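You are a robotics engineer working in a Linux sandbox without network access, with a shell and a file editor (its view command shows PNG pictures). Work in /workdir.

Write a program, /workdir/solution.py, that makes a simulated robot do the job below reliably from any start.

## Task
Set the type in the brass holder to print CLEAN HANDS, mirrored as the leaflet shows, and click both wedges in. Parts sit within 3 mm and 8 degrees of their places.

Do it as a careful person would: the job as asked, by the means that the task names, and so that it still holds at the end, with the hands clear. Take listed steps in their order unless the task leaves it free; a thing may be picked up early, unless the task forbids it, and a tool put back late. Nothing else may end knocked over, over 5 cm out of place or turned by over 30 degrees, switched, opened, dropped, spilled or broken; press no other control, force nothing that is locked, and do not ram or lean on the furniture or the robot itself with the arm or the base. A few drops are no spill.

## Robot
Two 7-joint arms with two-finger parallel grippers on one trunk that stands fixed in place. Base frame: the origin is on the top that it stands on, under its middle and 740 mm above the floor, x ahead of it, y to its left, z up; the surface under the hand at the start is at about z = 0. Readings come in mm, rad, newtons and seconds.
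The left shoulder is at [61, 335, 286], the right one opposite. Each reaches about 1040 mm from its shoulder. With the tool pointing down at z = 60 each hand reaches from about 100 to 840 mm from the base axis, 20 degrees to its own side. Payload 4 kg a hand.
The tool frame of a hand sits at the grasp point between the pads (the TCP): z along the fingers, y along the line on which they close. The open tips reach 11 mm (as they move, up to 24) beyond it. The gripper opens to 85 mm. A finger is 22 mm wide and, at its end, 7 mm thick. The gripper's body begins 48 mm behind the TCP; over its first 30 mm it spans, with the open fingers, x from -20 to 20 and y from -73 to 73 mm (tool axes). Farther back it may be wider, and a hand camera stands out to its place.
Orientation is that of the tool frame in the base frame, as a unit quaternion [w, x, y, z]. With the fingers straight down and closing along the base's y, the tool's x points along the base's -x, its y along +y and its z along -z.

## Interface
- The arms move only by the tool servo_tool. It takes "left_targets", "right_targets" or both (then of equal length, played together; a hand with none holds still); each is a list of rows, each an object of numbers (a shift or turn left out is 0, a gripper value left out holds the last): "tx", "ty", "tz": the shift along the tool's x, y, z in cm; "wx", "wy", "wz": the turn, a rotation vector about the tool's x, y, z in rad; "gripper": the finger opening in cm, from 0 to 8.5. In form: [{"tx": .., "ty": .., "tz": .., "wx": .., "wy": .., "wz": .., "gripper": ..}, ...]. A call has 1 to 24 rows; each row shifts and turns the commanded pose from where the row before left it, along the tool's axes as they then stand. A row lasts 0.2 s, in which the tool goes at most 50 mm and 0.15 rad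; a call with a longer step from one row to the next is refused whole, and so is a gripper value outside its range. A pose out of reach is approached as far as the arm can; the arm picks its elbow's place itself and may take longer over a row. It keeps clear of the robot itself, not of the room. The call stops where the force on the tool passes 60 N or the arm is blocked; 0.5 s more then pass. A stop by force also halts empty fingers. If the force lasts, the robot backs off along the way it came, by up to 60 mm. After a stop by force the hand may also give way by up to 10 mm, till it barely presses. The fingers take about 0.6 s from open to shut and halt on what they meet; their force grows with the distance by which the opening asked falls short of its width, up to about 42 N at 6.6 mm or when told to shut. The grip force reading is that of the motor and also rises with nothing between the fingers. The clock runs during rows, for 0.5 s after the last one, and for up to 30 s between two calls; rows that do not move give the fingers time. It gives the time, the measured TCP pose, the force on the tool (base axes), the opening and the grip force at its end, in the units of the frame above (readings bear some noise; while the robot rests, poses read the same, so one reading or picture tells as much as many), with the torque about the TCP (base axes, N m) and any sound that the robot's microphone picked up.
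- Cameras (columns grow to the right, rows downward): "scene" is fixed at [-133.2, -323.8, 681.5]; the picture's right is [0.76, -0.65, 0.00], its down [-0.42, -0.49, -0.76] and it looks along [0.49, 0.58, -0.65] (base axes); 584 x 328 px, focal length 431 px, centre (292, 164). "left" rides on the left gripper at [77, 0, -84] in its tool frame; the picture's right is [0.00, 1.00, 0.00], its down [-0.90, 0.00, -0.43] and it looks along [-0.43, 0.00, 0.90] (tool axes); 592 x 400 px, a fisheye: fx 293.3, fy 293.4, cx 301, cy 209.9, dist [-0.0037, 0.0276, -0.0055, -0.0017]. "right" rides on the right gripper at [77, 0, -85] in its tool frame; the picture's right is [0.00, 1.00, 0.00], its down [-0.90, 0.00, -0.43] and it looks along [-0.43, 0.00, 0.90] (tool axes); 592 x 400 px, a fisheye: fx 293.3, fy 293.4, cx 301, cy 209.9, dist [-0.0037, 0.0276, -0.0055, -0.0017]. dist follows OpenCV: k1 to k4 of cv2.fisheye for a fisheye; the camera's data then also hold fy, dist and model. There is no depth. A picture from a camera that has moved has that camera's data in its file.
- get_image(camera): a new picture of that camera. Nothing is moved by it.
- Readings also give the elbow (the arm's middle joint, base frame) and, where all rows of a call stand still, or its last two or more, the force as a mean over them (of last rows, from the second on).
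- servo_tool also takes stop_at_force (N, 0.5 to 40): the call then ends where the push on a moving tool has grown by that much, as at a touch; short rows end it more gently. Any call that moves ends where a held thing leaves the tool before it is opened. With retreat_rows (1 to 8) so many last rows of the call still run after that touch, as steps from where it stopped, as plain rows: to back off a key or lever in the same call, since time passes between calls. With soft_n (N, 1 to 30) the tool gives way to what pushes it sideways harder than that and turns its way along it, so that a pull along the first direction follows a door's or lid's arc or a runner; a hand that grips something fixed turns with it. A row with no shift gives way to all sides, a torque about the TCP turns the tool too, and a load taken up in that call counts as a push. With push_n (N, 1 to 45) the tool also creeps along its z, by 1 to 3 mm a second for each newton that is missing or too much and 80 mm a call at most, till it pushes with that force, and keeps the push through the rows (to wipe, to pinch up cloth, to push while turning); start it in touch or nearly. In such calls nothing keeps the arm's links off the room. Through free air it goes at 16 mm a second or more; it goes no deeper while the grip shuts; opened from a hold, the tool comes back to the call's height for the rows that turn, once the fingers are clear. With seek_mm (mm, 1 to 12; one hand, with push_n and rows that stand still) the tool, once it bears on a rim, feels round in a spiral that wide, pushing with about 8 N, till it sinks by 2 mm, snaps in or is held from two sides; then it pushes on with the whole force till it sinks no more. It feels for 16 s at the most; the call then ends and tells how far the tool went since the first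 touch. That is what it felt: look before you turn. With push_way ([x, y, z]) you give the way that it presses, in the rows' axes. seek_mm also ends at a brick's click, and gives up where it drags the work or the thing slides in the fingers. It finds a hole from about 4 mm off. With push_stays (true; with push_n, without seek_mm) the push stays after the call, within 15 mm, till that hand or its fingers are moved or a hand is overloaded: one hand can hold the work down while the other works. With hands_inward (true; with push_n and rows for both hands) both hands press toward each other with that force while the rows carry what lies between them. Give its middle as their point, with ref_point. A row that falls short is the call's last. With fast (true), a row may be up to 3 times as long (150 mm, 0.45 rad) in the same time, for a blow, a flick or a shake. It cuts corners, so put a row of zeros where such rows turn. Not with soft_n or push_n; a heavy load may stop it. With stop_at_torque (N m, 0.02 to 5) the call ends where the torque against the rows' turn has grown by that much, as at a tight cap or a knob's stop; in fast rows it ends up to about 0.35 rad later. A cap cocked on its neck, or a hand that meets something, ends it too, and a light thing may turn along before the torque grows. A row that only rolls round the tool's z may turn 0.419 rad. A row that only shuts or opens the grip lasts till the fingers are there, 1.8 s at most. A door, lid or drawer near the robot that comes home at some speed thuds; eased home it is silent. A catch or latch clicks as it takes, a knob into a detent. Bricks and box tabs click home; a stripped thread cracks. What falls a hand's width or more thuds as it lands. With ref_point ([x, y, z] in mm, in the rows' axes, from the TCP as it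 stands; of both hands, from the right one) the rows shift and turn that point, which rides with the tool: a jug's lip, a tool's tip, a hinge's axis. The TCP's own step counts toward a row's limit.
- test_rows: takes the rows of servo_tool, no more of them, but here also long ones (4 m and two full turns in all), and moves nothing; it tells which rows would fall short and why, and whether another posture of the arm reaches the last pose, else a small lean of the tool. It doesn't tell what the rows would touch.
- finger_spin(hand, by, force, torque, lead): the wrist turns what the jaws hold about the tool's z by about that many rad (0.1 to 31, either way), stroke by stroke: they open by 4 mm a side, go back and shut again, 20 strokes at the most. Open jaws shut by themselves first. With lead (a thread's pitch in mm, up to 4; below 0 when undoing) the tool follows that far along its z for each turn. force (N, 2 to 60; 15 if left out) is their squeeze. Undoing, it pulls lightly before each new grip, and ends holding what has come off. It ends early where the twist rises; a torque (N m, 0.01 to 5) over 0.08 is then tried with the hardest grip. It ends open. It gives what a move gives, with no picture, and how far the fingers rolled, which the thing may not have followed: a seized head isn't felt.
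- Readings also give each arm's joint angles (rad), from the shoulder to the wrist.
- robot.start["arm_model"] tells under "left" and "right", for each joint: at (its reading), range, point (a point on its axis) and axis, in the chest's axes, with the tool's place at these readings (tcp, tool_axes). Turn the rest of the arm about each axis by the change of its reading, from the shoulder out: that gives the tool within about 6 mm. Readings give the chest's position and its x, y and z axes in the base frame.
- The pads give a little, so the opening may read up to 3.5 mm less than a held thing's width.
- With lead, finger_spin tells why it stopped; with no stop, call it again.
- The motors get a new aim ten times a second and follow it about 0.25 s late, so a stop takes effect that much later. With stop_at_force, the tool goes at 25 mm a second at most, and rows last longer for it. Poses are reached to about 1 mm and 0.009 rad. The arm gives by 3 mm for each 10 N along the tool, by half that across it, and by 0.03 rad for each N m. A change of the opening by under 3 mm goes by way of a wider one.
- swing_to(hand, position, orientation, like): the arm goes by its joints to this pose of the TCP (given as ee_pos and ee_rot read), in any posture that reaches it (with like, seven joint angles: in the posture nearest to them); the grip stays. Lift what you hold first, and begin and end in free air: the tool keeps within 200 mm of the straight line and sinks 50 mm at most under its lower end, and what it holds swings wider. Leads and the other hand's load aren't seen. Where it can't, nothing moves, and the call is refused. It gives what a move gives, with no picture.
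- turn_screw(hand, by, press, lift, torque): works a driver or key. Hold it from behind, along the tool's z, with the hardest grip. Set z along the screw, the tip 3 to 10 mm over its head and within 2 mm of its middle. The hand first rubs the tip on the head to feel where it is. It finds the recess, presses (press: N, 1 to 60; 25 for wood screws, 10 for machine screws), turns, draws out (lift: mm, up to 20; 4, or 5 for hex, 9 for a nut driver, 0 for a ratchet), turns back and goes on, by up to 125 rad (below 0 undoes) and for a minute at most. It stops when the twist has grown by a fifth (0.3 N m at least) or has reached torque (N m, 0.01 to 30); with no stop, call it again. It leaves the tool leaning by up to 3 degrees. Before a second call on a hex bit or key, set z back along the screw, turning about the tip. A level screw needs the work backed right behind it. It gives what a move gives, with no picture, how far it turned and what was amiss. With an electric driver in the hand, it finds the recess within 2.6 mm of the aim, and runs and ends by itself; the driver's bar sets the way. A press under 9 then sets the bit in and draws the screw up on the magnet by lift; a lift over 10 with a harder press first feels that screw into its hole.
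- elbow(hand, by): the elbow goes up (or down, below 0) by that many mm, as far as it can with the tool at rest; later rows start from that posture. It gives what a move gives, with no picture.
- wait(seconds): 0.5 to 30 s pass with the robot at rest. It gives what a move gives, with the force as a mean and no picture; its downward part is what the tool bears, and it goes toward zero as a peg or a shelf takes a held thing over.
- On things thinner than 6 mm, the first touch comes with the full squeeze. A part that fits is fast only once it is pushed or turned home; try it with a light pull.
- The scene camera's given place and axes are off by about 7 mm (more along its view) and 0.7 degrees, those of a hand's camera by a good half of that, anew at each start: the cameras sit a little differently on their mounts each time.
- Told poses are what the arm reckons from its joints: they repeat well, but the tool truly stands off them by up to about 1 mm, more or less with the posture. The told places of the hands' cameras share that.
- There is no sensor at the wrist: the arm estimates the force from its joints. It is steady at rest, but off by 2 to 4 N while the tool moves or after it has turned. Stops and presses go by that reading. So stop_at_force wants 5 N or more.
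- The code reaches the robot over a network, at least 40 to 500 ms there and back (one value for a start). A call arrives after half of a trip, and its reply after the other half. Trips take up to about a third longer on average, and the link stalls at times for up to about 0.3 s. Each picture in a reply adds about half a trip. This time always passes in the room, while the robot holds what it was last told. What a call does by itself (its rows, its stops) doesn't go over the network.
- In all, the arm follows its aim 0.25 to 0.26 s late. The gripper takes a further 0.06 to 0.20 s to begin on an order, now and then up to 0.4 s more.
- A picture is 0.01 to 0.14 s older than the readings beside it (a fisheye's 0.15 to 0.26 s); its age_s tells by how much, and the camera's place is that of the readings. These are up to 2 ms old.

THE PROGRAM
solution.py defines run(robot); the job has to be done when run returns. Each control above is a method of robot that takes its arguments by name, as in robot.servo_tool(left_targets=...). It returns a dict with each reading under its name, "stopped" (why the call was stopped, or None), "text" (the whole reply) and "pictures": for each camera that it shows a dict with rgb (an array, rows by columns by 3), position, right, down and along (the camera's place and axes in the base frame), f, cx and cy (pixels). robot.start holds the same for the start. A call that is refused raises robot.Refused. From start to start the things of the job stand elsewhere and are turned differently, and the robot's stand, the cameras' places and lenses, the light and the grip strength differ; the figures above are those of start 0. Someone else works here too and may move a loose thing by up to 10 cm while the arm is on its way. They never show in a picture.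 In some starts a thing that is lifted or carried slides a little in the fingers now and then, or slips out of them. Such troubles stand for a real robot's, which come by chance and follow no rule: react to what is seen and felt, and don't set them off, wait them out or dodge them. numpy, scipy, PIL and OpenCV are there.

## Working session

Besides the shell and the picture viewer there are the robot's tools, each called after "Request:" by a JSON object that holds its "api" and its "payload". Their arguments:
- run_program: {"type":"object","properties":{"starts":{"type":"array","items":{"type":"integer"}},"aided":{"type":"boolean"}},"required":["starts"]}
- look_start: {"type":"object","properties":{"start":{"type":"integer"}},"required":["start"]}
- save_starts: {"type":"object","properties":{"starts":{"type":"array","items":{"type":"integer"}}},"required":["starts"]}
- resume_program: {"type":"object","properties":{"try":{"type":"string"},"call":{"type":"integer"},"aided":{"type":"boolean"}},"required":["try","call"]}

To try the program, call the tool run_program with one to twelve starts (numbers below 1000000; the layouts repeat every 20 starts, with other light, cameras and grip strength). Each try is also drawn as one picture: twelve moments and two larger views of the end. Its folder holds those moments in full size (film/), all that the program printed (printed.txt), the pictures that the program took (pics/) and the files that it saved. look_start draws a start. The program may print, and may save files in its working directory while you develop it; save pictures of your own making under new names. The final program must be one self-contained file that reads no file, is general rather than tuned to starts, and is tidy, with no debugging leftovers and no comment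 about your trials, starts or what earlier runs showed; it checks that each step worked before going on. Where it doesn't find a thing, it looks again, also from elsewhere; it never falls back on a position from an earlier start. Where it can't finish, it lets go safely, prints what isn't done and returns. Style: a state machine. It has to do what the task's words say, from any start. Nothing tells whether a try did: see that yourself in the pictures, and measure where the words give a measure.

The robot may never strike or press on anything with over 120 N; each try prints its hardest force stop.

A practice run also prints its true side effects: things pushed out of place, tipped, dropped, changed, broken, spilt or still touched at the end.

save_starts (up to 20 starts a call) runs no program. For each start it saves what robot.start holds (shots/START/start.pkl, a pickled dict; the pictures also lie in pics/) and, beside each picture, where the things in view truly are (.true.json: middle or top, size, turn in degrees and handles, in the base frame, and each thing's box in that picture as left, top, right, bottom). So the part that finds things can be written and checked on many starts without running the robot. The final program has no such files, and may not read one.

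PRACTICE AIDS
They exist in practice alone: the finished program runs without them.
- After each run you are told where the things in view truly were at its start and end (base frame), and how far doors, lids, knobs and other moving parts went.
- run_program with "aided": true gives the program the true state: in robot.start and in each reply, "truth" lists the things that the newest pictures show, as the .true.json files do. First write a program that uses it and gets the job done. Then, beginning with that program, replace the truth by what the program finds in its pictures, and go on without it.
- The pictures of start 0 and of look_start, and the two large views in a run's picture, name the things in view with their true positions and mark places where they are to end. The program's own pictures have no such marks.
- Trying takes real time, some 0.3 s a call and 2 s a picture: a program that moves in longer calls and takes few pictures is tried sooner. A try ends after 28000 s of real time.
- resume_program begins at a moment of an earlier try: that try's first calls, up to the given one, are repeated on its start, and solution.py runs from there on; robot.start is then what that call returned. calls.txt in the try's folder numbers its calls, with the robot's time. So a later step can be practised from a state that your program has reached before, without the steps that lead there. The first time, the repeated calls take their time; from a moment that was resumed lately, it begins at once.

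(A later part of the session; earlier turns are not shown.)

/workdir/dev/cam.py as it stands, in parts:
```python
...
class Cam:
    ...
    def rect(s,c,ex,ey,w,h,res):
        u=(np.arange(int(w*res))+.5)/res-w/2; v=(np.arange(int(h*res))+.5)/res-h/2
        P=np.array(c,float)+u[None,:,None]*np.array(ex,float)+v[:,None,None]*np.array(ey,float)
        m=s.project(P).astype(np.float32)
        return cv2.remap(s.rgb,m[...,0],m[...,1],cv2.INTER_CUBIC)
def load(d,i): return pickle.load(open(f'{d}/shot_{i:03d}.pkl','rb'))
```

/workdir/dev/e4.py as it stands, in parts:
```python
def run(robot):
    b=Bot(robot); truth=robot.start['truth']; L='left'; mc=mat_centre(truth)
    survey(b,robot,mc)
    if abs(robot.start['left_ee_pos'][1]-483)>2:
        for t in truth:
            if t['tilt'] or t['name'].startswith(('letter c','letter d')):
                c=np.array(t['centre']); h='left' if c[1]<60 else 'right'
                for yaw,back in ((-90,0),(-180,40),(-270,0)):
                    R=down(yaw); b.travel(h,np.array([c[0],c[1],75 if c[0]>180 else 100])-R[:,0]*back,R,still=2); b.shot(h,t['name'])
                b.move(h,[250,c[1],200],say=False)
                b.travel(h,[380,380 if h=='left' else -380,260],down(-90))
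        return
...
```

Request:
{"api": "run_program", "payload": {"starts": [0,10,14], "aided": true}}

```text
start 0: the program ran to its end; ended at 280 s after 167 calls; force stops 0; side effects: none; picture: runs/006_start0/film.png
truly, at the start (base frame, mm): heart type block middle [499.0, -5.0, 18.0], turned -143.0 degrees; letter n type block middle [232.0, 100.0, 18.0], turned 33.0 degrees; letter a type block middle [392.0, 265.0, 18.0], turned -63.0 degrees; letter e type block middle [411.0, 376.0, 18.0], turned -57.0 degrees; letter l type block middle [368.0, 157.0, 18.0], turned -53.0 degrees; letter c type block middle [228.0, 399.0, 18.0], turned -32.0 degrees; letter s type block middle [234.0, 189.0, 18.0], turned -53.0 degrees; letter d type block middle [170.0, 182.0, 12.0], turned -170.0 degrees; letter n type block middle [419.0, -85.0, 18.0], turned 162.0 degrees; letter a type block middle [416.0, 57.0, 18.0], turned -128.0 degrees; letter h type block middle [173.0, 50.0, 12.0], turned -86.0 degrees; heart type block middle [170.0, 6.0, 9.0], turned 101.0 degrees; locking wedge middle [459.0, 197.0, 16.0], turned -132.0 degrees; locking wedge middle [255.0, -83.0, 16.0], turned 134.0 degrees; letter y type block middle [398.0, 4.0, 18.0], turned -87.0 degrees; letter t type block middle [341.0, 264.0, 18.0], turned -90.0 degrees
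truly, at the end (base frame, mm): heart type block middle [499.0, -5.0, 18.0], turned -143.0 degrees; letter n type block middle [320.0, 165.0, 27.0], turned 91.0 degrees; letter a type block middle [322.0, 145.0, 24.0], turned -179.0 degrees; letter e type block middle [323.0, 119.0, 24.0], turned -179.0 degrees; letter l type block middle [368.0, 157.0, 18.0], turned -53.0 degrees; letter c type block middle [228.0, 399.0, 18.0], turned -32.0 degrees; letter s type block middle [234.0, 189.0, 18.0], turned -53.0 degrees; letter d type block middle [170.0, 182.0, 12.0], turned -170.0 degrees; letter n type block middle [390.0, 121.0, 15.0], turned -88.0 degrees; letter a type block middle [319.0, 181.0, 27.0], turned -89.0 degrees; letter h type block middle [173.0, 50.0, 12.0], turned -86.0 degrees; heart type block middle [170.0, 6.0, 9.0], turned 101.0 degrees; locking wedge middle [459.0, 197.0, 16.0], turned -132.0 degrees; locking wedge middle [347.0, 9.0, 12.0], turned 35.0 degrees; letter y type block middle [323.0, 94.0, 24.0], turned -179.0 degrees; brass type holder middle [302.0, 134.0, 14.0], turned -89.0 degrees
> 25.5 0.1 [324.1, 100.1, 71.1] 
   TRUE [('n ', [320.0, 165.0, 27.0], 91.0, 54), ('a ', [322.0, 145.0, 24.0], -179.0, 90), ('e ', [323.0, 119.0, 24.0], -179.0, 90), ('a ', [319.0, 181.0, 27.0], -89.0, 48), ('y ', [324.0, 94.0, 24.0], -179.0, 90), ('yp', [302.0, 134.0, 14.0], -89.0, 0)]
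grip 0 -> 17.8 41.4 [251.3, -78.1, 42.6] 
move l [324.1  81.2  75.2] err [-0.1  0.7  0.2] [-0.2  0.3  0.2] F [0.0, 1.2, 0.7] w 17.8 41.6 t 264.6  []
move l [324.1  81.2  51.2] err [-0.2  0.3 21.4] [-0.2  0.3  0.2] F [0.9, -1.8, 1.9] w 17.8 42.0 t 266.3 stopped in row 3 (left hand): the force on the tool changed by as much as was asked; the commanded pose now lies on the row's line, as far along as the tool got ["stopped in row 3 (left hand): the force on the tool changed by as much as was asked; the commanded pose now lies on the row's line, as far along as the tool got"]
move l [323.9  81.5  66.6] err [ 0.4 -0.1  5.9] [0. 0. 0.] F [-0.3, 0.2, 1.5] w 17.8 42.1 t 268.2 stopped in row 6 (left hand): the force on the tool changed by as much as was asked; the commanded pose now lies on the row's line, as far along as the tool got ["stopped in row 6 (left hand): the force on the tool changed by as much as was asked; the commanded pose now lies on the row's line, as far along as the tool got"]
   TRUE [('n ', [320.0, 165.0, 27.0], 91.0, 53), ('a ', [322.0, 145.0, 24.0], -179.0, 90), ('e ', [323.0, 119.0, 24.0], -179.0, 90), ('a ', [319.0, 181.0, 27.0], -89.0, 48), (' w', [324.0, 87.0, 46.0], -90.0, 1), ('y ', [324.0, 94.0, 24.0], -178.0, 90), ('yp', [302.0, 134.0, 14.0], -89.0, 0)]
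move l [324.3  81.4  72.5] err [ 0.  -0.3 -0.5] [ 0.1 -0.2  0.2] F [0.0, 0.1, 10.4] w 17.8 42.0 t 270.7  []
move l [324.3  81.4  72.5] err [ 0.7 -0.9 -1.1] [ 0.  -0.3  0.2] F [0.0, 0.8, 19.0] w 17.8 41.6 t 273.0  []
move l [324.3  81.4  72.5] err [ 1.6 -2.6 -2. ] [-0.1 -0.4  0.2] F [-1.3, 0.4, 29.3] w 17.8 42.0 t 275.1  []
   TRUE [('n ', [320.0, 165.0, 27.0], 91.0, 53), ('a ', [322.0, 145.0, 24.0], -179.0, 90), ('e ', [323.0, 119.0, 24.0], -179.0, 90), ('a ', [319.0, 181.0, 27.0], -89.0, 48), (' w', [326.0, 85.0, 44.0], -90.0, 4), ('y ', [323.0, 93.0, 23.0], -177.0, 92), ('yp', [302.0, 134.0, 14.0], -89.0, 0)]
grip 26 -> 25.5 0.1 [326.4, 78.9, 71.6] 
   TRUE [('n ', [320.0, 165.0, 27.0], 91.0, 53), ('a ', [322.0, 145.0, 24.0], -179.0, 90), ('e ', [323.0, 119.0, 24.0], -179.0, 90), ('a ', [319.0, 181.0, 27.0], -89.0, 48), ('y ', [323.0, 94.0, 24.0], -179.0, 90), ('yp', [302.0, 134.0, 14.0], -89.0, 0)]

start 10: the program ran to its end; ended at 143 s after 72 calls; force stops 0; side effects: none; picture: runs/006_start10/film.png
truly, at the start (base frame, mm): heart type block middle [388.0, 46.0, 18.0], turned 104.0 degrees; letter n type block middle [454.0, -35.0, 18.0], turned 2.0 degrees; letter a type block middle [368.0, 232.0, 18.0], turned 38.0 degrees; letter e type block middle [413.0, 123.0, 18.0], turned -20.0 degrees; letter l type block middle [377.0, -81.0, 18.0], turned 111.0 degrees; letter c type block middle [247.0, 246.0, 18.0], turned 121.0 degrees; letter s type block middle [122.0, 70.0, 8.0], turned 179.0 degrees; letter d type block middle [424.0, 202.0, 18.0], turned 100.0 degrees; letter n type block middle [123.0, -212.0, 8.0], turned -103.0 degrees; letter a type block middle [195.0, -218.0, 18.0], turned 31.0 degrees; letter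 h type block middle [423.0, -177.0, 18.0], turned 138.0 degrees; heart type block middle [174.0, -78.0, 18.0], turned -88.0 degrees; locking wedge middle [209.0, 206.0, 16.0], turned 46.0 degrees; locking wedge middle [337.0, 296.0, 16.0], turned 174.0 degrees; stamp leaflet middle [595.0, -13.0, 133.0], turned -92.0 degrees; letter y type block middle [348.0, -146.0, 18.0], turned -87.0 degrees
truly, at the end (base frame, mm): heart type block middle [388.0, 46.0, 18.0], turned 104.0 degrees; letter n type block middle [454.0, -35.0, 18.0], turned 2.0 degrees; letter a type block middle [368.0, 232.0, 18.0], turned 38.0 degrees; letter e type block middle [413.0, 123.0, 18.0], turned -20.0 degrees; letter l type block middle [377.0, -81.0, 18.0], turned 111.0 degrees; letter c type block middle [247.0, 246.0, 18.0], turned 121.0 degrees; letter s type block middle [122.0, 70.0, 8.0], turned 179.0 degrees; letter d type block middle [433.0, 256.0, 18.0], turned 116.0 degrees; letter n type block middle [123.0, -212.0, 8.0], turned -103.0 degrees; letter a type block middle [195.0, -218.0, 18.0], turned 31.0 degrees; letter h type block middle [423.0, -177.0, 18.0], turned 138.0 degrees; heart type block middle [174.0, -78.0, 18.0], turned -88.0 degrees; locking wedge middle [209.0, 206.0, 16.0], turned 46.0 degrees; locking wedge middle [337.0, 296.0, 16.0], turned 174.0 degrees; letter y type block middle [348.0, -146.0, 18.0], turned -87.0 degrees; letter t type block middle [291.0, 114.0, 18.0], turned -90.0 degrees
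swing 12.5 10.774343013763428 [380.0, 380.6, 260.2] [-0.15, 0.096, 0.016, 1.92, -0.005, 1.127, -1.403]
swing 15.4 3.1354401111602783 [380.4, -380.0, 260.7] [-0.117, 0.093, 0.045, 1.922, -0.005, 1.126, 1.735]
travel right [ 179. -227.  154.] [   1.2 -151.     1.8] None [-2.224, 0.41, -1.854, 2.531, 0.316, 0.819, 1.679]
travel left [  83. -212.  100.] [ 5.8 -0.1 -1.2] None [1.456, 0.759, -0.101, 1.438, 0.086, 0.949, -1.806]
travel left [ 123. -212.  100.] [-34.3  -0.2  -0.8] None [1.456, 0.759, -0.103, 1.438, 0.087, 0.948, -1.801]

start 14: the program ran to its end; ended at 129 s after 64 calls; force stops 0; side effects: none; picture: runs/006_start14/film.png
truly, at the start (base frame, mm): heart type block middle [379.0, -92.0, 18.0], turned -179.0 degrees; letter n type block middle [320.0, 224.0, 18.0], turned -34.0 degrees; letter a type block middle [390.0, 33.0, 18.0], turned -103.0 degrees; letter e type block middle [148.0, 28.0, 18.0], turned -63.0 degrees; letter l type block middle [144.0, -73.0, 18.0], turned 80.0 degrees; letter c type block middle [424.0, -37.0, 18.0], turned 167.0 degrees; letter s type block middle [124.0, -205.0, 9.0], turned -59.0 degrees; letter d type block middle [338.0, 113.0, 18.0], turned 130.0 degrees; letter n type block middle [323.0, -29.0, 18.0], turned -10.0 degrees; letter a type block middle [218.0, -218.0, 18.0], turned 21.0 degrees; letter h type block middle [435.0, 152.0, 18.0], turned -149.0 degrees; heart type block middle [411.0, 96.0, 18.0], turned 95.0 degrees; locking wedge middle [342.0, 275.0, 16.0], turned 53.0 degrees; locking wedge middle [182.0, 133.0, 16.0], turned -5.0 degrees; stamp leaflet middle [589.0, 34.0, 133.0], turned -90.0 degrees; letter t type block middle [291.0, 164.0, 18.0], turned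 -90.0 degrees
truly, at the end (base frame, mm): heart type block middle [379.0, -92.0, 18.0], turned -179.0 degrees; letter a type block middle [390.0, 33.0, 18.0], turned -103.0 degrees; letter l type block middle [144.0, -73.0, 18.0], turned 80.0 degrees; letter c type block middle [424.0, -37.0, 18.0], turned 167.0 degrees; letter s type block middle [124.0, -205.0, 9.0], turned -59.0 degrees; letter d type block middle [338.0, 113.0, 18.0], turned 130.0 degrees; letter n type block middle [323.0, -29.0, 18.0], turned -10.0 degrees; letter a type block middle [218.0, -218.0, 18.0], turned 21.0 degrees; letter h type block middle [435.0, 152.0, 18.0], turned -149.0 degrees; heart type block middle [411.0, 96.0, 18.0], turned 95.0 degrees; letter y type block middle [348.0, -96.0, 18.0], turned -87.0 degrees; green work mat middle [309.0, 34.0, 3.0], turned -90.0 degrees; stamp leaflet middle [589.0, 34.0, 133.0], turned -90.0 degrees; brass type holder middle [254.0, 34.0, 14.0], turned -90.0 degrees
swing 11.9 10.199855327606201 [379.9, 379.8, 260.0] [-0.154, 0.096, 0.002, 1.918, 0.003, 1.129, -1.417]
swing 16.6 4.60149621963501 [380.3, -380.4, 259.7] [-0.209, 0.098, -0.052, 1.918, 0.003, 1.126, 1.724]
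travel right [ 179. -327.  154.] [38.3  0.4 -0.4] None [-0.845, -0.065, -0.487, 2.532, -0.286, 0.749, 2.15]
travel right [ 179. -177.  154.] [  34.3 -131.2    1.2] None [-1.749, -0.335, -1.155, 2.531, -0.555, 0.946, 2.578]
travel left [  84. -205.  100.] [ 3.9  0.3 -1. ] None [1.243, 0.803, -0.489, 1.459, 0.419, 0.986, -1.965]
```

```bash
cd /workdir; ls runs; cut -c1-330 runs/*6_start0/printed.txt
```

```text
002_start13
003_start0
004_start0
005_start0
006_start0
006_start10
006_start14
swing 4.0 3.6321868896484375 [379.8, 379.8, 260.6] [-0.031, 0.087, 0.14, 1.927, -0.016, 1.122, -1.391]
swing 7.3 2.8478736877441406 [379.9, -380.6, 259.9] [-0.138, 0.094, 0.028, 1.922, -0.009, 1.126, 1.744]
travel left [265. -72.  62.] [3.1 0.7 3. ] None [0.689, 0.75, -0.616, 1.806, 0.595, 0.77, -2.492]
grip 0 -> 17.8 41.6 [412.9, 55.7, 44.1] 
move l [324.1 177.1  75.7] err [-0.8  0.4  1.8] [ 0.4  0.2 -0. ] F [-2.4, -0.8, -0.6] w 17.8 41.6 t 115.8  []
move l [325.1 177.1  50.7] err [-1.   0.1  1.3] [ 0.1  0.2 -0. ] F [2.4, -0.6, 1.1] w 17.8 41.7 t 118.8  []
move l [326.1 177.1  50.7] err [-0.8  0.1  8.4] [0.1 0.2 0.1] F [-1.2, 0.3, 1.5] w 17.8 41.6 t 122.3 stopped in row 4 (left hand): the force on the tool changed by as much as was asked; the commanded pose now lies on the row's line, as far along as the tool got ["stopped in row 4 (left hand): the force on the tool changed by as 
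move l [323.1 177.1  50.7] err [0.5 0.  0.3] [ 0.  -0.3 -0.1] F [4.0, 0.3, 1.2] w 17.8 41.8 t 125.7  []
move l [322.1 177.1  50.7] err [0.4 0.  0.7] [ 0.1 -0.2  0.1] F [2.1, 0.0, 1.4] w 17.8 42.0 t 129.4  []
move l [327.1 177.1  50.7] err [0.3 0.2 9.5] [0. 0. 0.] F [0.3, 2.0, 1.4] w 17.8 41.8 t 132.8 stopped in row 3 (left hand): the force on the tool changed by as much as was asked; the commanded pose now lies on the row's line, as far along as the tool got ["stopped in row 3 (left hand): the force on the tool changed by as much as
move l [321.1 177.1  50.7] err [ 0.7 -0.2  0.7] [ 0.  -0.3  0.1] F [3.0, 0.2, 0.6] w 17.8 41.6 t 136.2  []
move l [324.1 177.1  61.7] err [-0.6 -0.5 -0.3] [0. 0. 0.] F [-0.3, -1.1, -1.4] w 17.8 42.1 t 138.7  []
   TRUE [('a ', [324.0, 180.0, 36.0], -90.0, 1), ('yp', [302.0, 134.0, 14.0], -89.0, 0), ('or', [359.0, 134.0, 3.0], -90.0, 0)]
move l [324.1 177.1  51.7] err [-0.2 -0.7  8.2] [0. 0. 0.] F [0.5, 0.1, 1.4] w 17.8 41.5 t 140.3 stopped in row 2 (left hand): the force on the tool changed by as much as was asked; the commanded pose now lies on the row's line, as far along as the tool got ["stopped in row 2 (left hand): the force on the tool changed by as much
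move l [323.9 178.9  59.9] err [-0.3  0.5  0.1] [0. 0. 0.] F [0.7, 1.6, 1.7] w 17.8 42.1 t 141.6  []
move l [323.9 178.9  53.9] err [-0.2  0.4  6.1] [-0.   0.  -0.1] F [0.0, -1.3, 0.6] w 17.8 41.9 t 143.2 stopped in row 4 (left hand): the force on the tool changed by as much as was asked; the commanded pose now lies on the row's line, as far along as the tool got ["stopped in row 4 (left hand): the force on the tool changed by 
grip 26 -> 25.5 0.0 [323.6, 179.3, 60.0] 
grip 0 -> 17.8 41.3 [229.1, 99.2, 42.4] 
move l [324.1 161.1  75.7] err [0.1 1.1 0.2] [ 0.2  0.  -0. ] F [-0.1, -1.8, 0.1] w 17.8 42.0 t 155.9  []
move l [324.1 161.1  51.7] err [0.  1.  6.5] [ 0.2  0.  -0. ] F [-1.5, -0.2, 0.4] w 17.8 41.6 t 158.3 stopped in row 5 (left hand): the force on the tool changed by as much as was asked; the commanded pose now lies on the row's line, as far along as the tool got ["stopped in row 5 (left hand): the force on the tool changed by as
move l [324.1 164.6  58.2] err [ 0.1 -1.7  0.2] [-0.2 -0.1 -0. ] F [-1.0, -2.9, 0.0] w 17.8 41.5 t 159.6  []
move l [324.1 164.6  52.2] err [ 0.4 -1.8  6. ] [-0.3 -0.2 -0. ] F [-0.1, -1.0, 1.0] w 17.8 41.8 t 161.2 stopped in row 4 (left hand): the force on the tool changed by as much as was asked; the commanded pose now lies on the row's line, as far along as the tool got ["stopped in row 4 (left hand): the force on the tool changed by
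grip 26 -> 25.5 0.0 [324.4, 164.3, 57.9] 
grip 0 -> 17.8 42.1 [389.3, 270.5, 43.5] 
move l [324.1 145.1  75.7] err [-0.4  1.1  1.1] [0.3 0.2 0.3] F [-0.2, 1.2, 3.4] w 17.8 41.9 t 178.6  []
move l [324.1 145.1  51.7] err [-0.5  0.7 24.3] [0.2 0.2 0.3] F [-1.8, -1.6, 0.9] w 17.8 41.7 t 180.3 stopped in row 2 (left hand): the force on the tool changed by as much as was asked; the commanded pose now lies on the row's line, as far along as the tool got ["stopped in row 2 (left hand): the force on the tool changed by as
move l [323.6 148.3  76. ] err [0.6 0.1 0.3] [ 0.1 -0.1 -0. ] F [-0.5, -0.4, -0.8] w 17.8 41.5 t 181.6  []
move l [323.6 148.3  70. ] err [ 0.5 -0.1  6. ] [0. 0. 0.] F [-0.1, -0.6, 1.8] w 17.8 42.4 t 183.4 stopped in row 5 (left hand): the force on the tool changed by as much as was asked; the commanded pose now lies on the row's line, as far along as the tool got ["stopped in row 5 (left hand): the force on the tool changed by as mu
grip 26 -> 25.9 0.1 [323.4, 148.7, 76.0] 
grip 0 -> 17.8 41.9 [409.3, 380.6, 43.0] 
move l [324.1 129.1  75.7] err [-0.1  0.2 -0.3] [ 0.2 -0.1 -0. ] F [-0.4, 0.5, 0.8] w 17.8 41.2 t 200.0  []
move l [324.1 129.1  51.7] err [ 0.4 -0.4 20.8] [ 0.2 -0.1 -0. ] F [0.4, -0.1, 2.0] w 17.8 41.6 t 201.8 stopped in row 3 (left hand): the force on the tool changed by as much as was asked; the commanded pose now lies on the row's line, as far along as the tool got ["stopped in row 3 (left hand): the force on the tool changed by 
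move l [324.5 131.2  72.5] err [-0.2  1.   0.3] [-0.   0.  -0.1] F [1.1, -0.1, 0.4] w 17.8 42.4 t 203.1  []
move l [324.5 131.2  66.5] err [0.  0.7 6.1] [0. 0. 0.] F [-1.3, -0.1, 1.0] w 17.8 41.7 t 204.8 stopped in row 4 (left hand): the force on the tool changed by as much as was asked; the commanded pose now lies on the row's line, as far along as the tool got ["stopped in row 4 (left hand): the force on the tool changed by as much 
grip 26 -> 25.5 0.1 [324.5, 131.9, 72.5] 
grip 0 -> 17.8 41.7 [415.5, -82.4, 42.4] 
move l [324.1 113.1  75.7] err [ 0.3  0.3 -0.2] [-0.1  0.1  0.2] F [-0.7, 0.0, -0.5] w 17.8 41.9 t 219.9  []
move l [324.1 113.1  51.7] err [ 0.6  0.2 20.3] [-0.1  0.1  0.2] F [-0.5, -0.1, 2.8] w 17.8 42.5 t 221.8 stopped in row 3 (left hand): the force on the tool changed by as much as was asked; the commanded pose now lies on the row's line, as far along as the tool got ["stopped in row 3 (left hand): the force on the tool changed by
move l [324.7 115.8  72. ] err [-0.5 -0.1  0.2] [0. 0. 0.] F [-0.3, 0.1, 1.2] w 17.8 41.9 t 223.1  []
move l [324.7 115.8  66. ] err [-0.3 -0.4  5.9] [0. 0. 0.] F [0.2, -0.1, 0.7] w 17.8 41.9 t 224.8 stopped in row 5 (left hand): the force on the tool changed by as much as was asked; the commanded pose now lies on the row's line, as far along as the tool got ["stopped in row 5 (left hand): the force on the tool changed by as muc
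grip 26 -> 25.5 0.2 [324.4, 115.5, 71.8] 
grip 0 -> 17.8 41.6 [397.1, 9.4, 42.3] 
move l [324.1  97.1  75.7] err [-0.6  0.8 -1. ] [ 0.  -0.2 -0.2] F [0.3, 0.2, -0.6] w 17.8 41.9 t 243.3  []
move l [324.1  97.1  51.7] err [ 0.5  0.  19.3] [ 0.  -0.2 -0.2] F [-0.1, 0.3, 1.3] w 17.8 42.3 t 245.1 stopped in row 3 (left hand): the force on the tool changed by as much as was asked; the commanded pose now lies on the row's line, as far along as the tool got ["stopped in row 3 (left hand): the force on the tool changed by 
move l [324.6  99.6  71. ] err [-0.9  1.1  0.4] [0. 0. 0.] F [-0.3, -0.3, -0.1] w 17.8 41.5 t 246.4  []
move l [324.6  99.6  65. ] err [-0.4  0.4  6.2] [0. 0. 0.] F [-0.8, 0.1, 3.2] w 17.8 41.8 t 248.1 stopped in row 4 (left hand): the force on the tool changed by as much as was asked; the commanded pose now lies on the row's line, as far along as the tool got ["stopped in row 4 (left hand): the force on the tool changed by as muc
grip 26 -> 25.5 0.1 [324.1, 100.1, 71.1] 
   TRUE [('n ', [320.0, 165.0, 27.0], 91.0, 54), ('a ', [322.0, 145.0, 24.0], -179.0, 90), ('e ', [323.0, 119.0, 24.0], -179.0, 90), ('a ', [319.0, 181.0, 27.0], -89.0, 48), ('y ', [324.0, 94.0, 24.0], -179.0, 90), ('yp', [302.0, 134.0, 14.0], -89.0, 0)]
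grip 0 -> 17.8 41.4 [251.3, -78.1, 42.6] 
move l [324.1  81.2  75.2] err [-0.1  0.7  0.2] [-0.2  0.3  0.2] F [0.0, 1.2, 0.7] w 17.8 41.6 t 264.6  []
move l [324.1  81.2  51.2] err [-0.2  0.3 21.4] [-0.2  0.3  0.2] F [0.9, -1.8, 1.9] w 17.8 42.0 t 266.3 stopped in row 3 (left hand): the force on the tool changed by as much as was asked; the commanded pose now lies on the row's line, as far along as the tool got ["stopped in row 3 (left hand): the force on the tool changed by 
move l [323.9  81.5  66.6] err [ 0.4 -0.1  5.9] [0. 0. 0.] F [-0.3, 0.2, 1.5] w 17.8 42.1 t 268.2 stopped in row 6 (left hand): the force on the tool changed by as much as was asked; the commanded pose now lies on the row's line, as far along as the tool got ["stopped in row 6 (left hand): the force on the tool changed by as muc
   TRUE [('n ', [320.0, 165.0, 27.0], 91.0, 53), ('a ', [322.0, 145.0, 24.0], -179.0, 90), ('e ', [323.0, 119.0, 24.0], -179.0, 90), ('a ', [319.0, 181.0, 27.0], -89.0, 48), (' w', [324.0, 87.0, 46.0], -90.0, 1), ('y ', [324.0, 94.0, 24.0], -178.0, 90), ('yp', [302.0, 134.0, 14.0], -89.0, 0)]
move l [324.3  81.4  72.5] err [ 0.  -0.3 -0.5] [ 0.1 -0.2  0.2] F [0.0, 0.1, 10.4] w 17.8 42.0 t 270.7  []
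move l [324.3  81.4  72.5] err [ 0.7 -0.9 -1.1] [ 0.  -0.3  0.2] F [0.0, 0.8, 19.0] w 17.8 41.6 t 273.0  []
move l [324.3  81.4  72.5] err [ 1.6 -2.6 -2. ] [-0.1 -0.4  0.2] F [-1.3, 0.4, 29.3] w 17.8 42.0 t 275.1  []
   TRUE [('n ', [320.0, 165.0, 27.0], 91.0, 53), ('a ', [322.0, 145.0, 24.0], -179.0, 90), ('e ', [323.0, 119.0, 24.0], -179.0, 90), ('a ', [319.0, 181.0, 27.0], -89.0, 48), (' w', [326.0, 85.0, 44.0], -90.0, 4), ('y ', [323.0, 93.0, 23.0], -177.0, 92), ('yp', [302.0, 134.0, 14.0], -89.0, 0)]
grip 26 -> 25.5 0.1 [326.4, 78.9, 71.6] 
   TRUE [('n ', [320.0, 165.0, 27.0], 91.0, 53), ('a ', [322.0, 145.0, 24.0], -179.0, 90), ('e ', [323.0, 119.0, 24.0], -179.0, 90), ('a ', [319.0, 181.0, 27.0], -89.0, 48), ('y ', [323.0, 94.0, 24.0], -179.0, 90), ('yp', [302.0, 134.0, 14.0], -89.0, 0)]
```

```bash
cd /workdir; python3 -c "
import pickle,glob
for d in ('0','10','14'):
  print(d,' '.join(f[-7:-4].lstrip('0')+':'+(s:=pickle.load(open(f,'rb')))['tag'][:8].replace('letter ','')+s['cam'][0] for f in sorted(glob.glob(f'runs/006_start{d}/shot*'))))
"; python3 - <<'EOF'
import sys; sys.path.insert(0,'/workdir/dev')
from cam import *
g=lambda d,i:load(f'/workdir/runs/006_start{d}',i)['pic']['rgb'][:,:,::-1]
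ims=[g(0,18),g(0,19),g(0,33),g(14,2),g(14,11),g(10,5)]
cv2.imwrite('/tmp/a.png',np.vstack([np.hstack(ims[:3]),np.hstack(ims[3:])]))
EOF
```

```text
0 :surveyl 1:surveyl 2:surveyl 3:surveyl 4:surveyl 5:surveyl 6:calibl 7:calibl 8:calibl 9:calibl 10:surveyr 11:surveyr 12:surveyr 13:surveyr 14:calibr 15:calibr 16:calibr 17:calibr 18:handr 19:handr 20:multil 21:multil 22:multil 23:multil 24:hoverl 25:hoverl 26:hoverl 27:hoverl 28:hoverl 29:hoverl 30:hoverl 31:afterl 32:hoverl 33:downl 34:downl 35:afterl
10 :surveyl 1:surveyl 2:surveyl 3:surveyl 4:surveyl 5:surveyl 6:calibl 7:calibl 8:calibl 9:calibl 10:surveyr 11:surveyr 12:surveyr 13:surveyr 14:calibr 15:calibr 16:calibr 17:calibr 18:cr 19:cr 20:cr 21:sr 22:sr 23:sr 24:dr 25:dr 26:dr 27:nl 28:nl 29:nl
14 :surveyl 1:surveyl 2:surveyl 3:surveyl 4:surveyl 5:surveyl 6:calibl 7:calibl 8:calibl 9:calibl 10:surveyr 11:surveyr 12:surveyr 13:surveyr 14:calibr 15:calibr 16:calibr 17:calibr 18:cl 19:cl 20:cl 21:sl 22:sl 23:sl 24:dr 25:dr 26:dr
```

View /tmp/a.png

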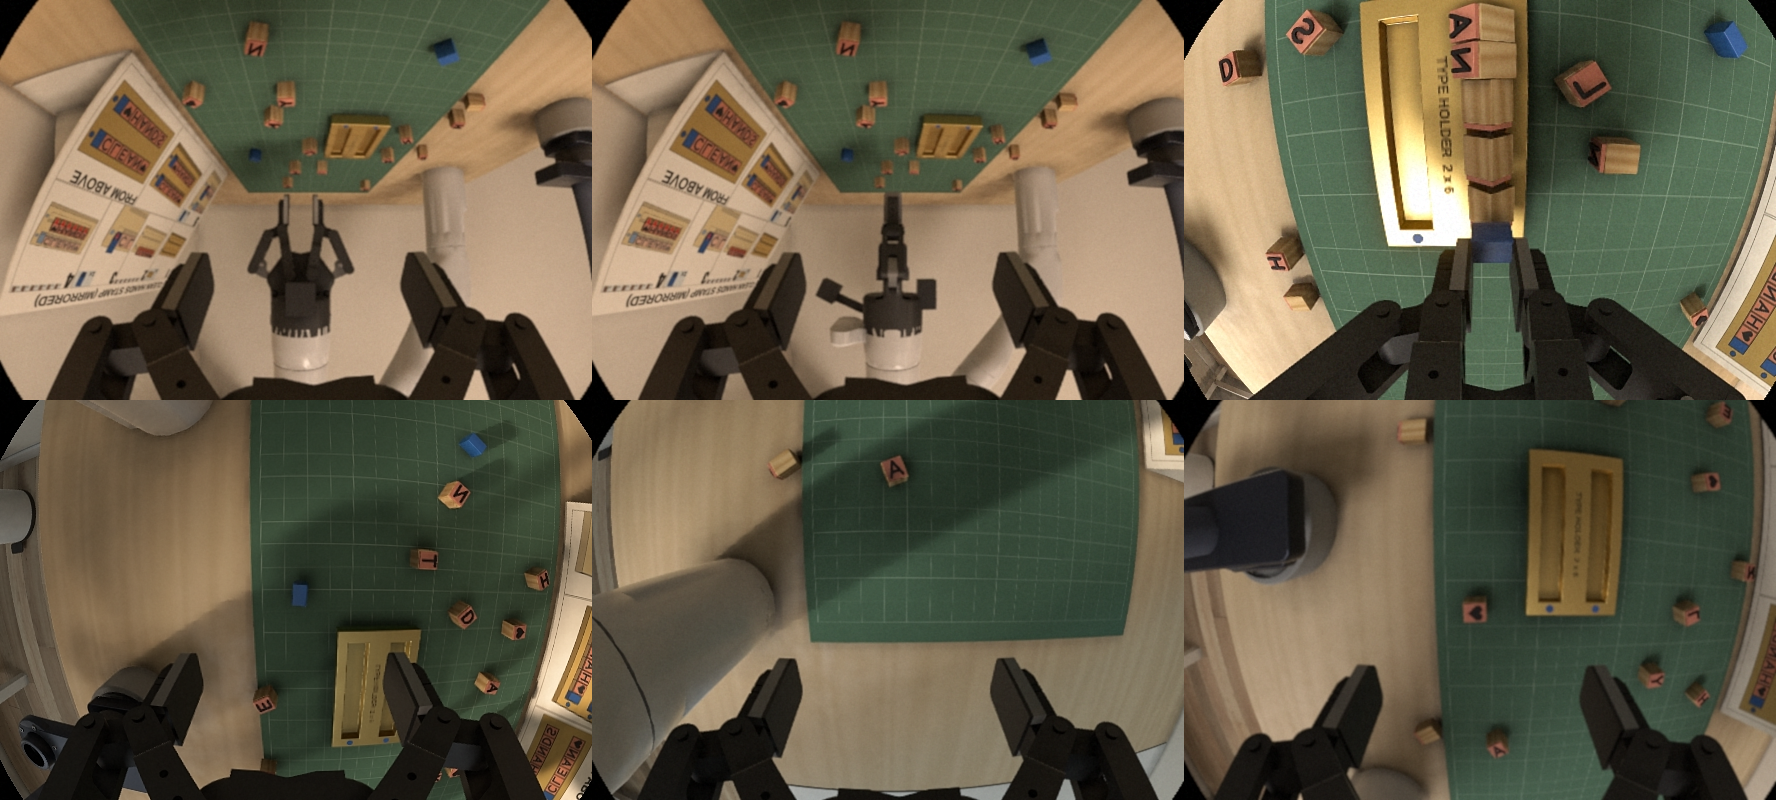

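```bash
cd /workdir; python3 - <<'EOF'
import sys; sys.path.insert(0,'/workdir/dev')
from cam import *
ims=[]
for i in (18,19):
    s=load('runs/006_start0',i); c=Cam(s['pic']); p=np.array(s['left_ee_pos'])
    im=c.rect(p+[0,0,80],[1,0,0],[0,0,-1],240,240,2.5)[:,:,::-1]; im=np.clip(255*(im/255.)**.6,0,255).astype(np.uint8).copy()
    for k in range(-100,101,20):
        cv2.line(im,(int(300+k*2.5),0),(int(300+k*2.5),600),(0,255,0) if k else (0,0,255),1); cv2.putText(im,str(k),(int(302+k*2.5),595),0,.4,(0,0,255))
    for k in range(-20,200,20):
        y=int(300-(k-80)*2.5); cv2.line(im,(0,y),(600,y),(0,255,0) if k else (0,0,255),1); cv2.putText(im,str(k),(2,y-2),0,.4,(0,0,255))
    ims.append(im)
c=Cam(load('runs/006_start0',18)['pic'])
im=c.rect([40,0,110],[1,0,0],[0,0,-1],240,240,2.5)[:,:,::-1]; im=np.clip(255*(im/255.)**.6,0,255).astype(np.uint8).copy()
for k in range(-60,160,20): x=int(300+(k-40)*2.5); cv2.line(im,(x,0),(x,600),(0,255,0),1); cv2.putText(im,str(k),(x+2,595),0,.4,(0,0,255))
for k in range(0,240,20): y=int(300-(k-110)*2.5); cv2.line(im,(0,y),(600,y),(0,255,0),1); cv2.putText(im,str(k),(2,y-2),0,.4,(0,0,255))
ims.append(im)
cv2.imwrite('/tmp/a.png',np.hstack(ims))
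EOF
```

```text
(no output)
```

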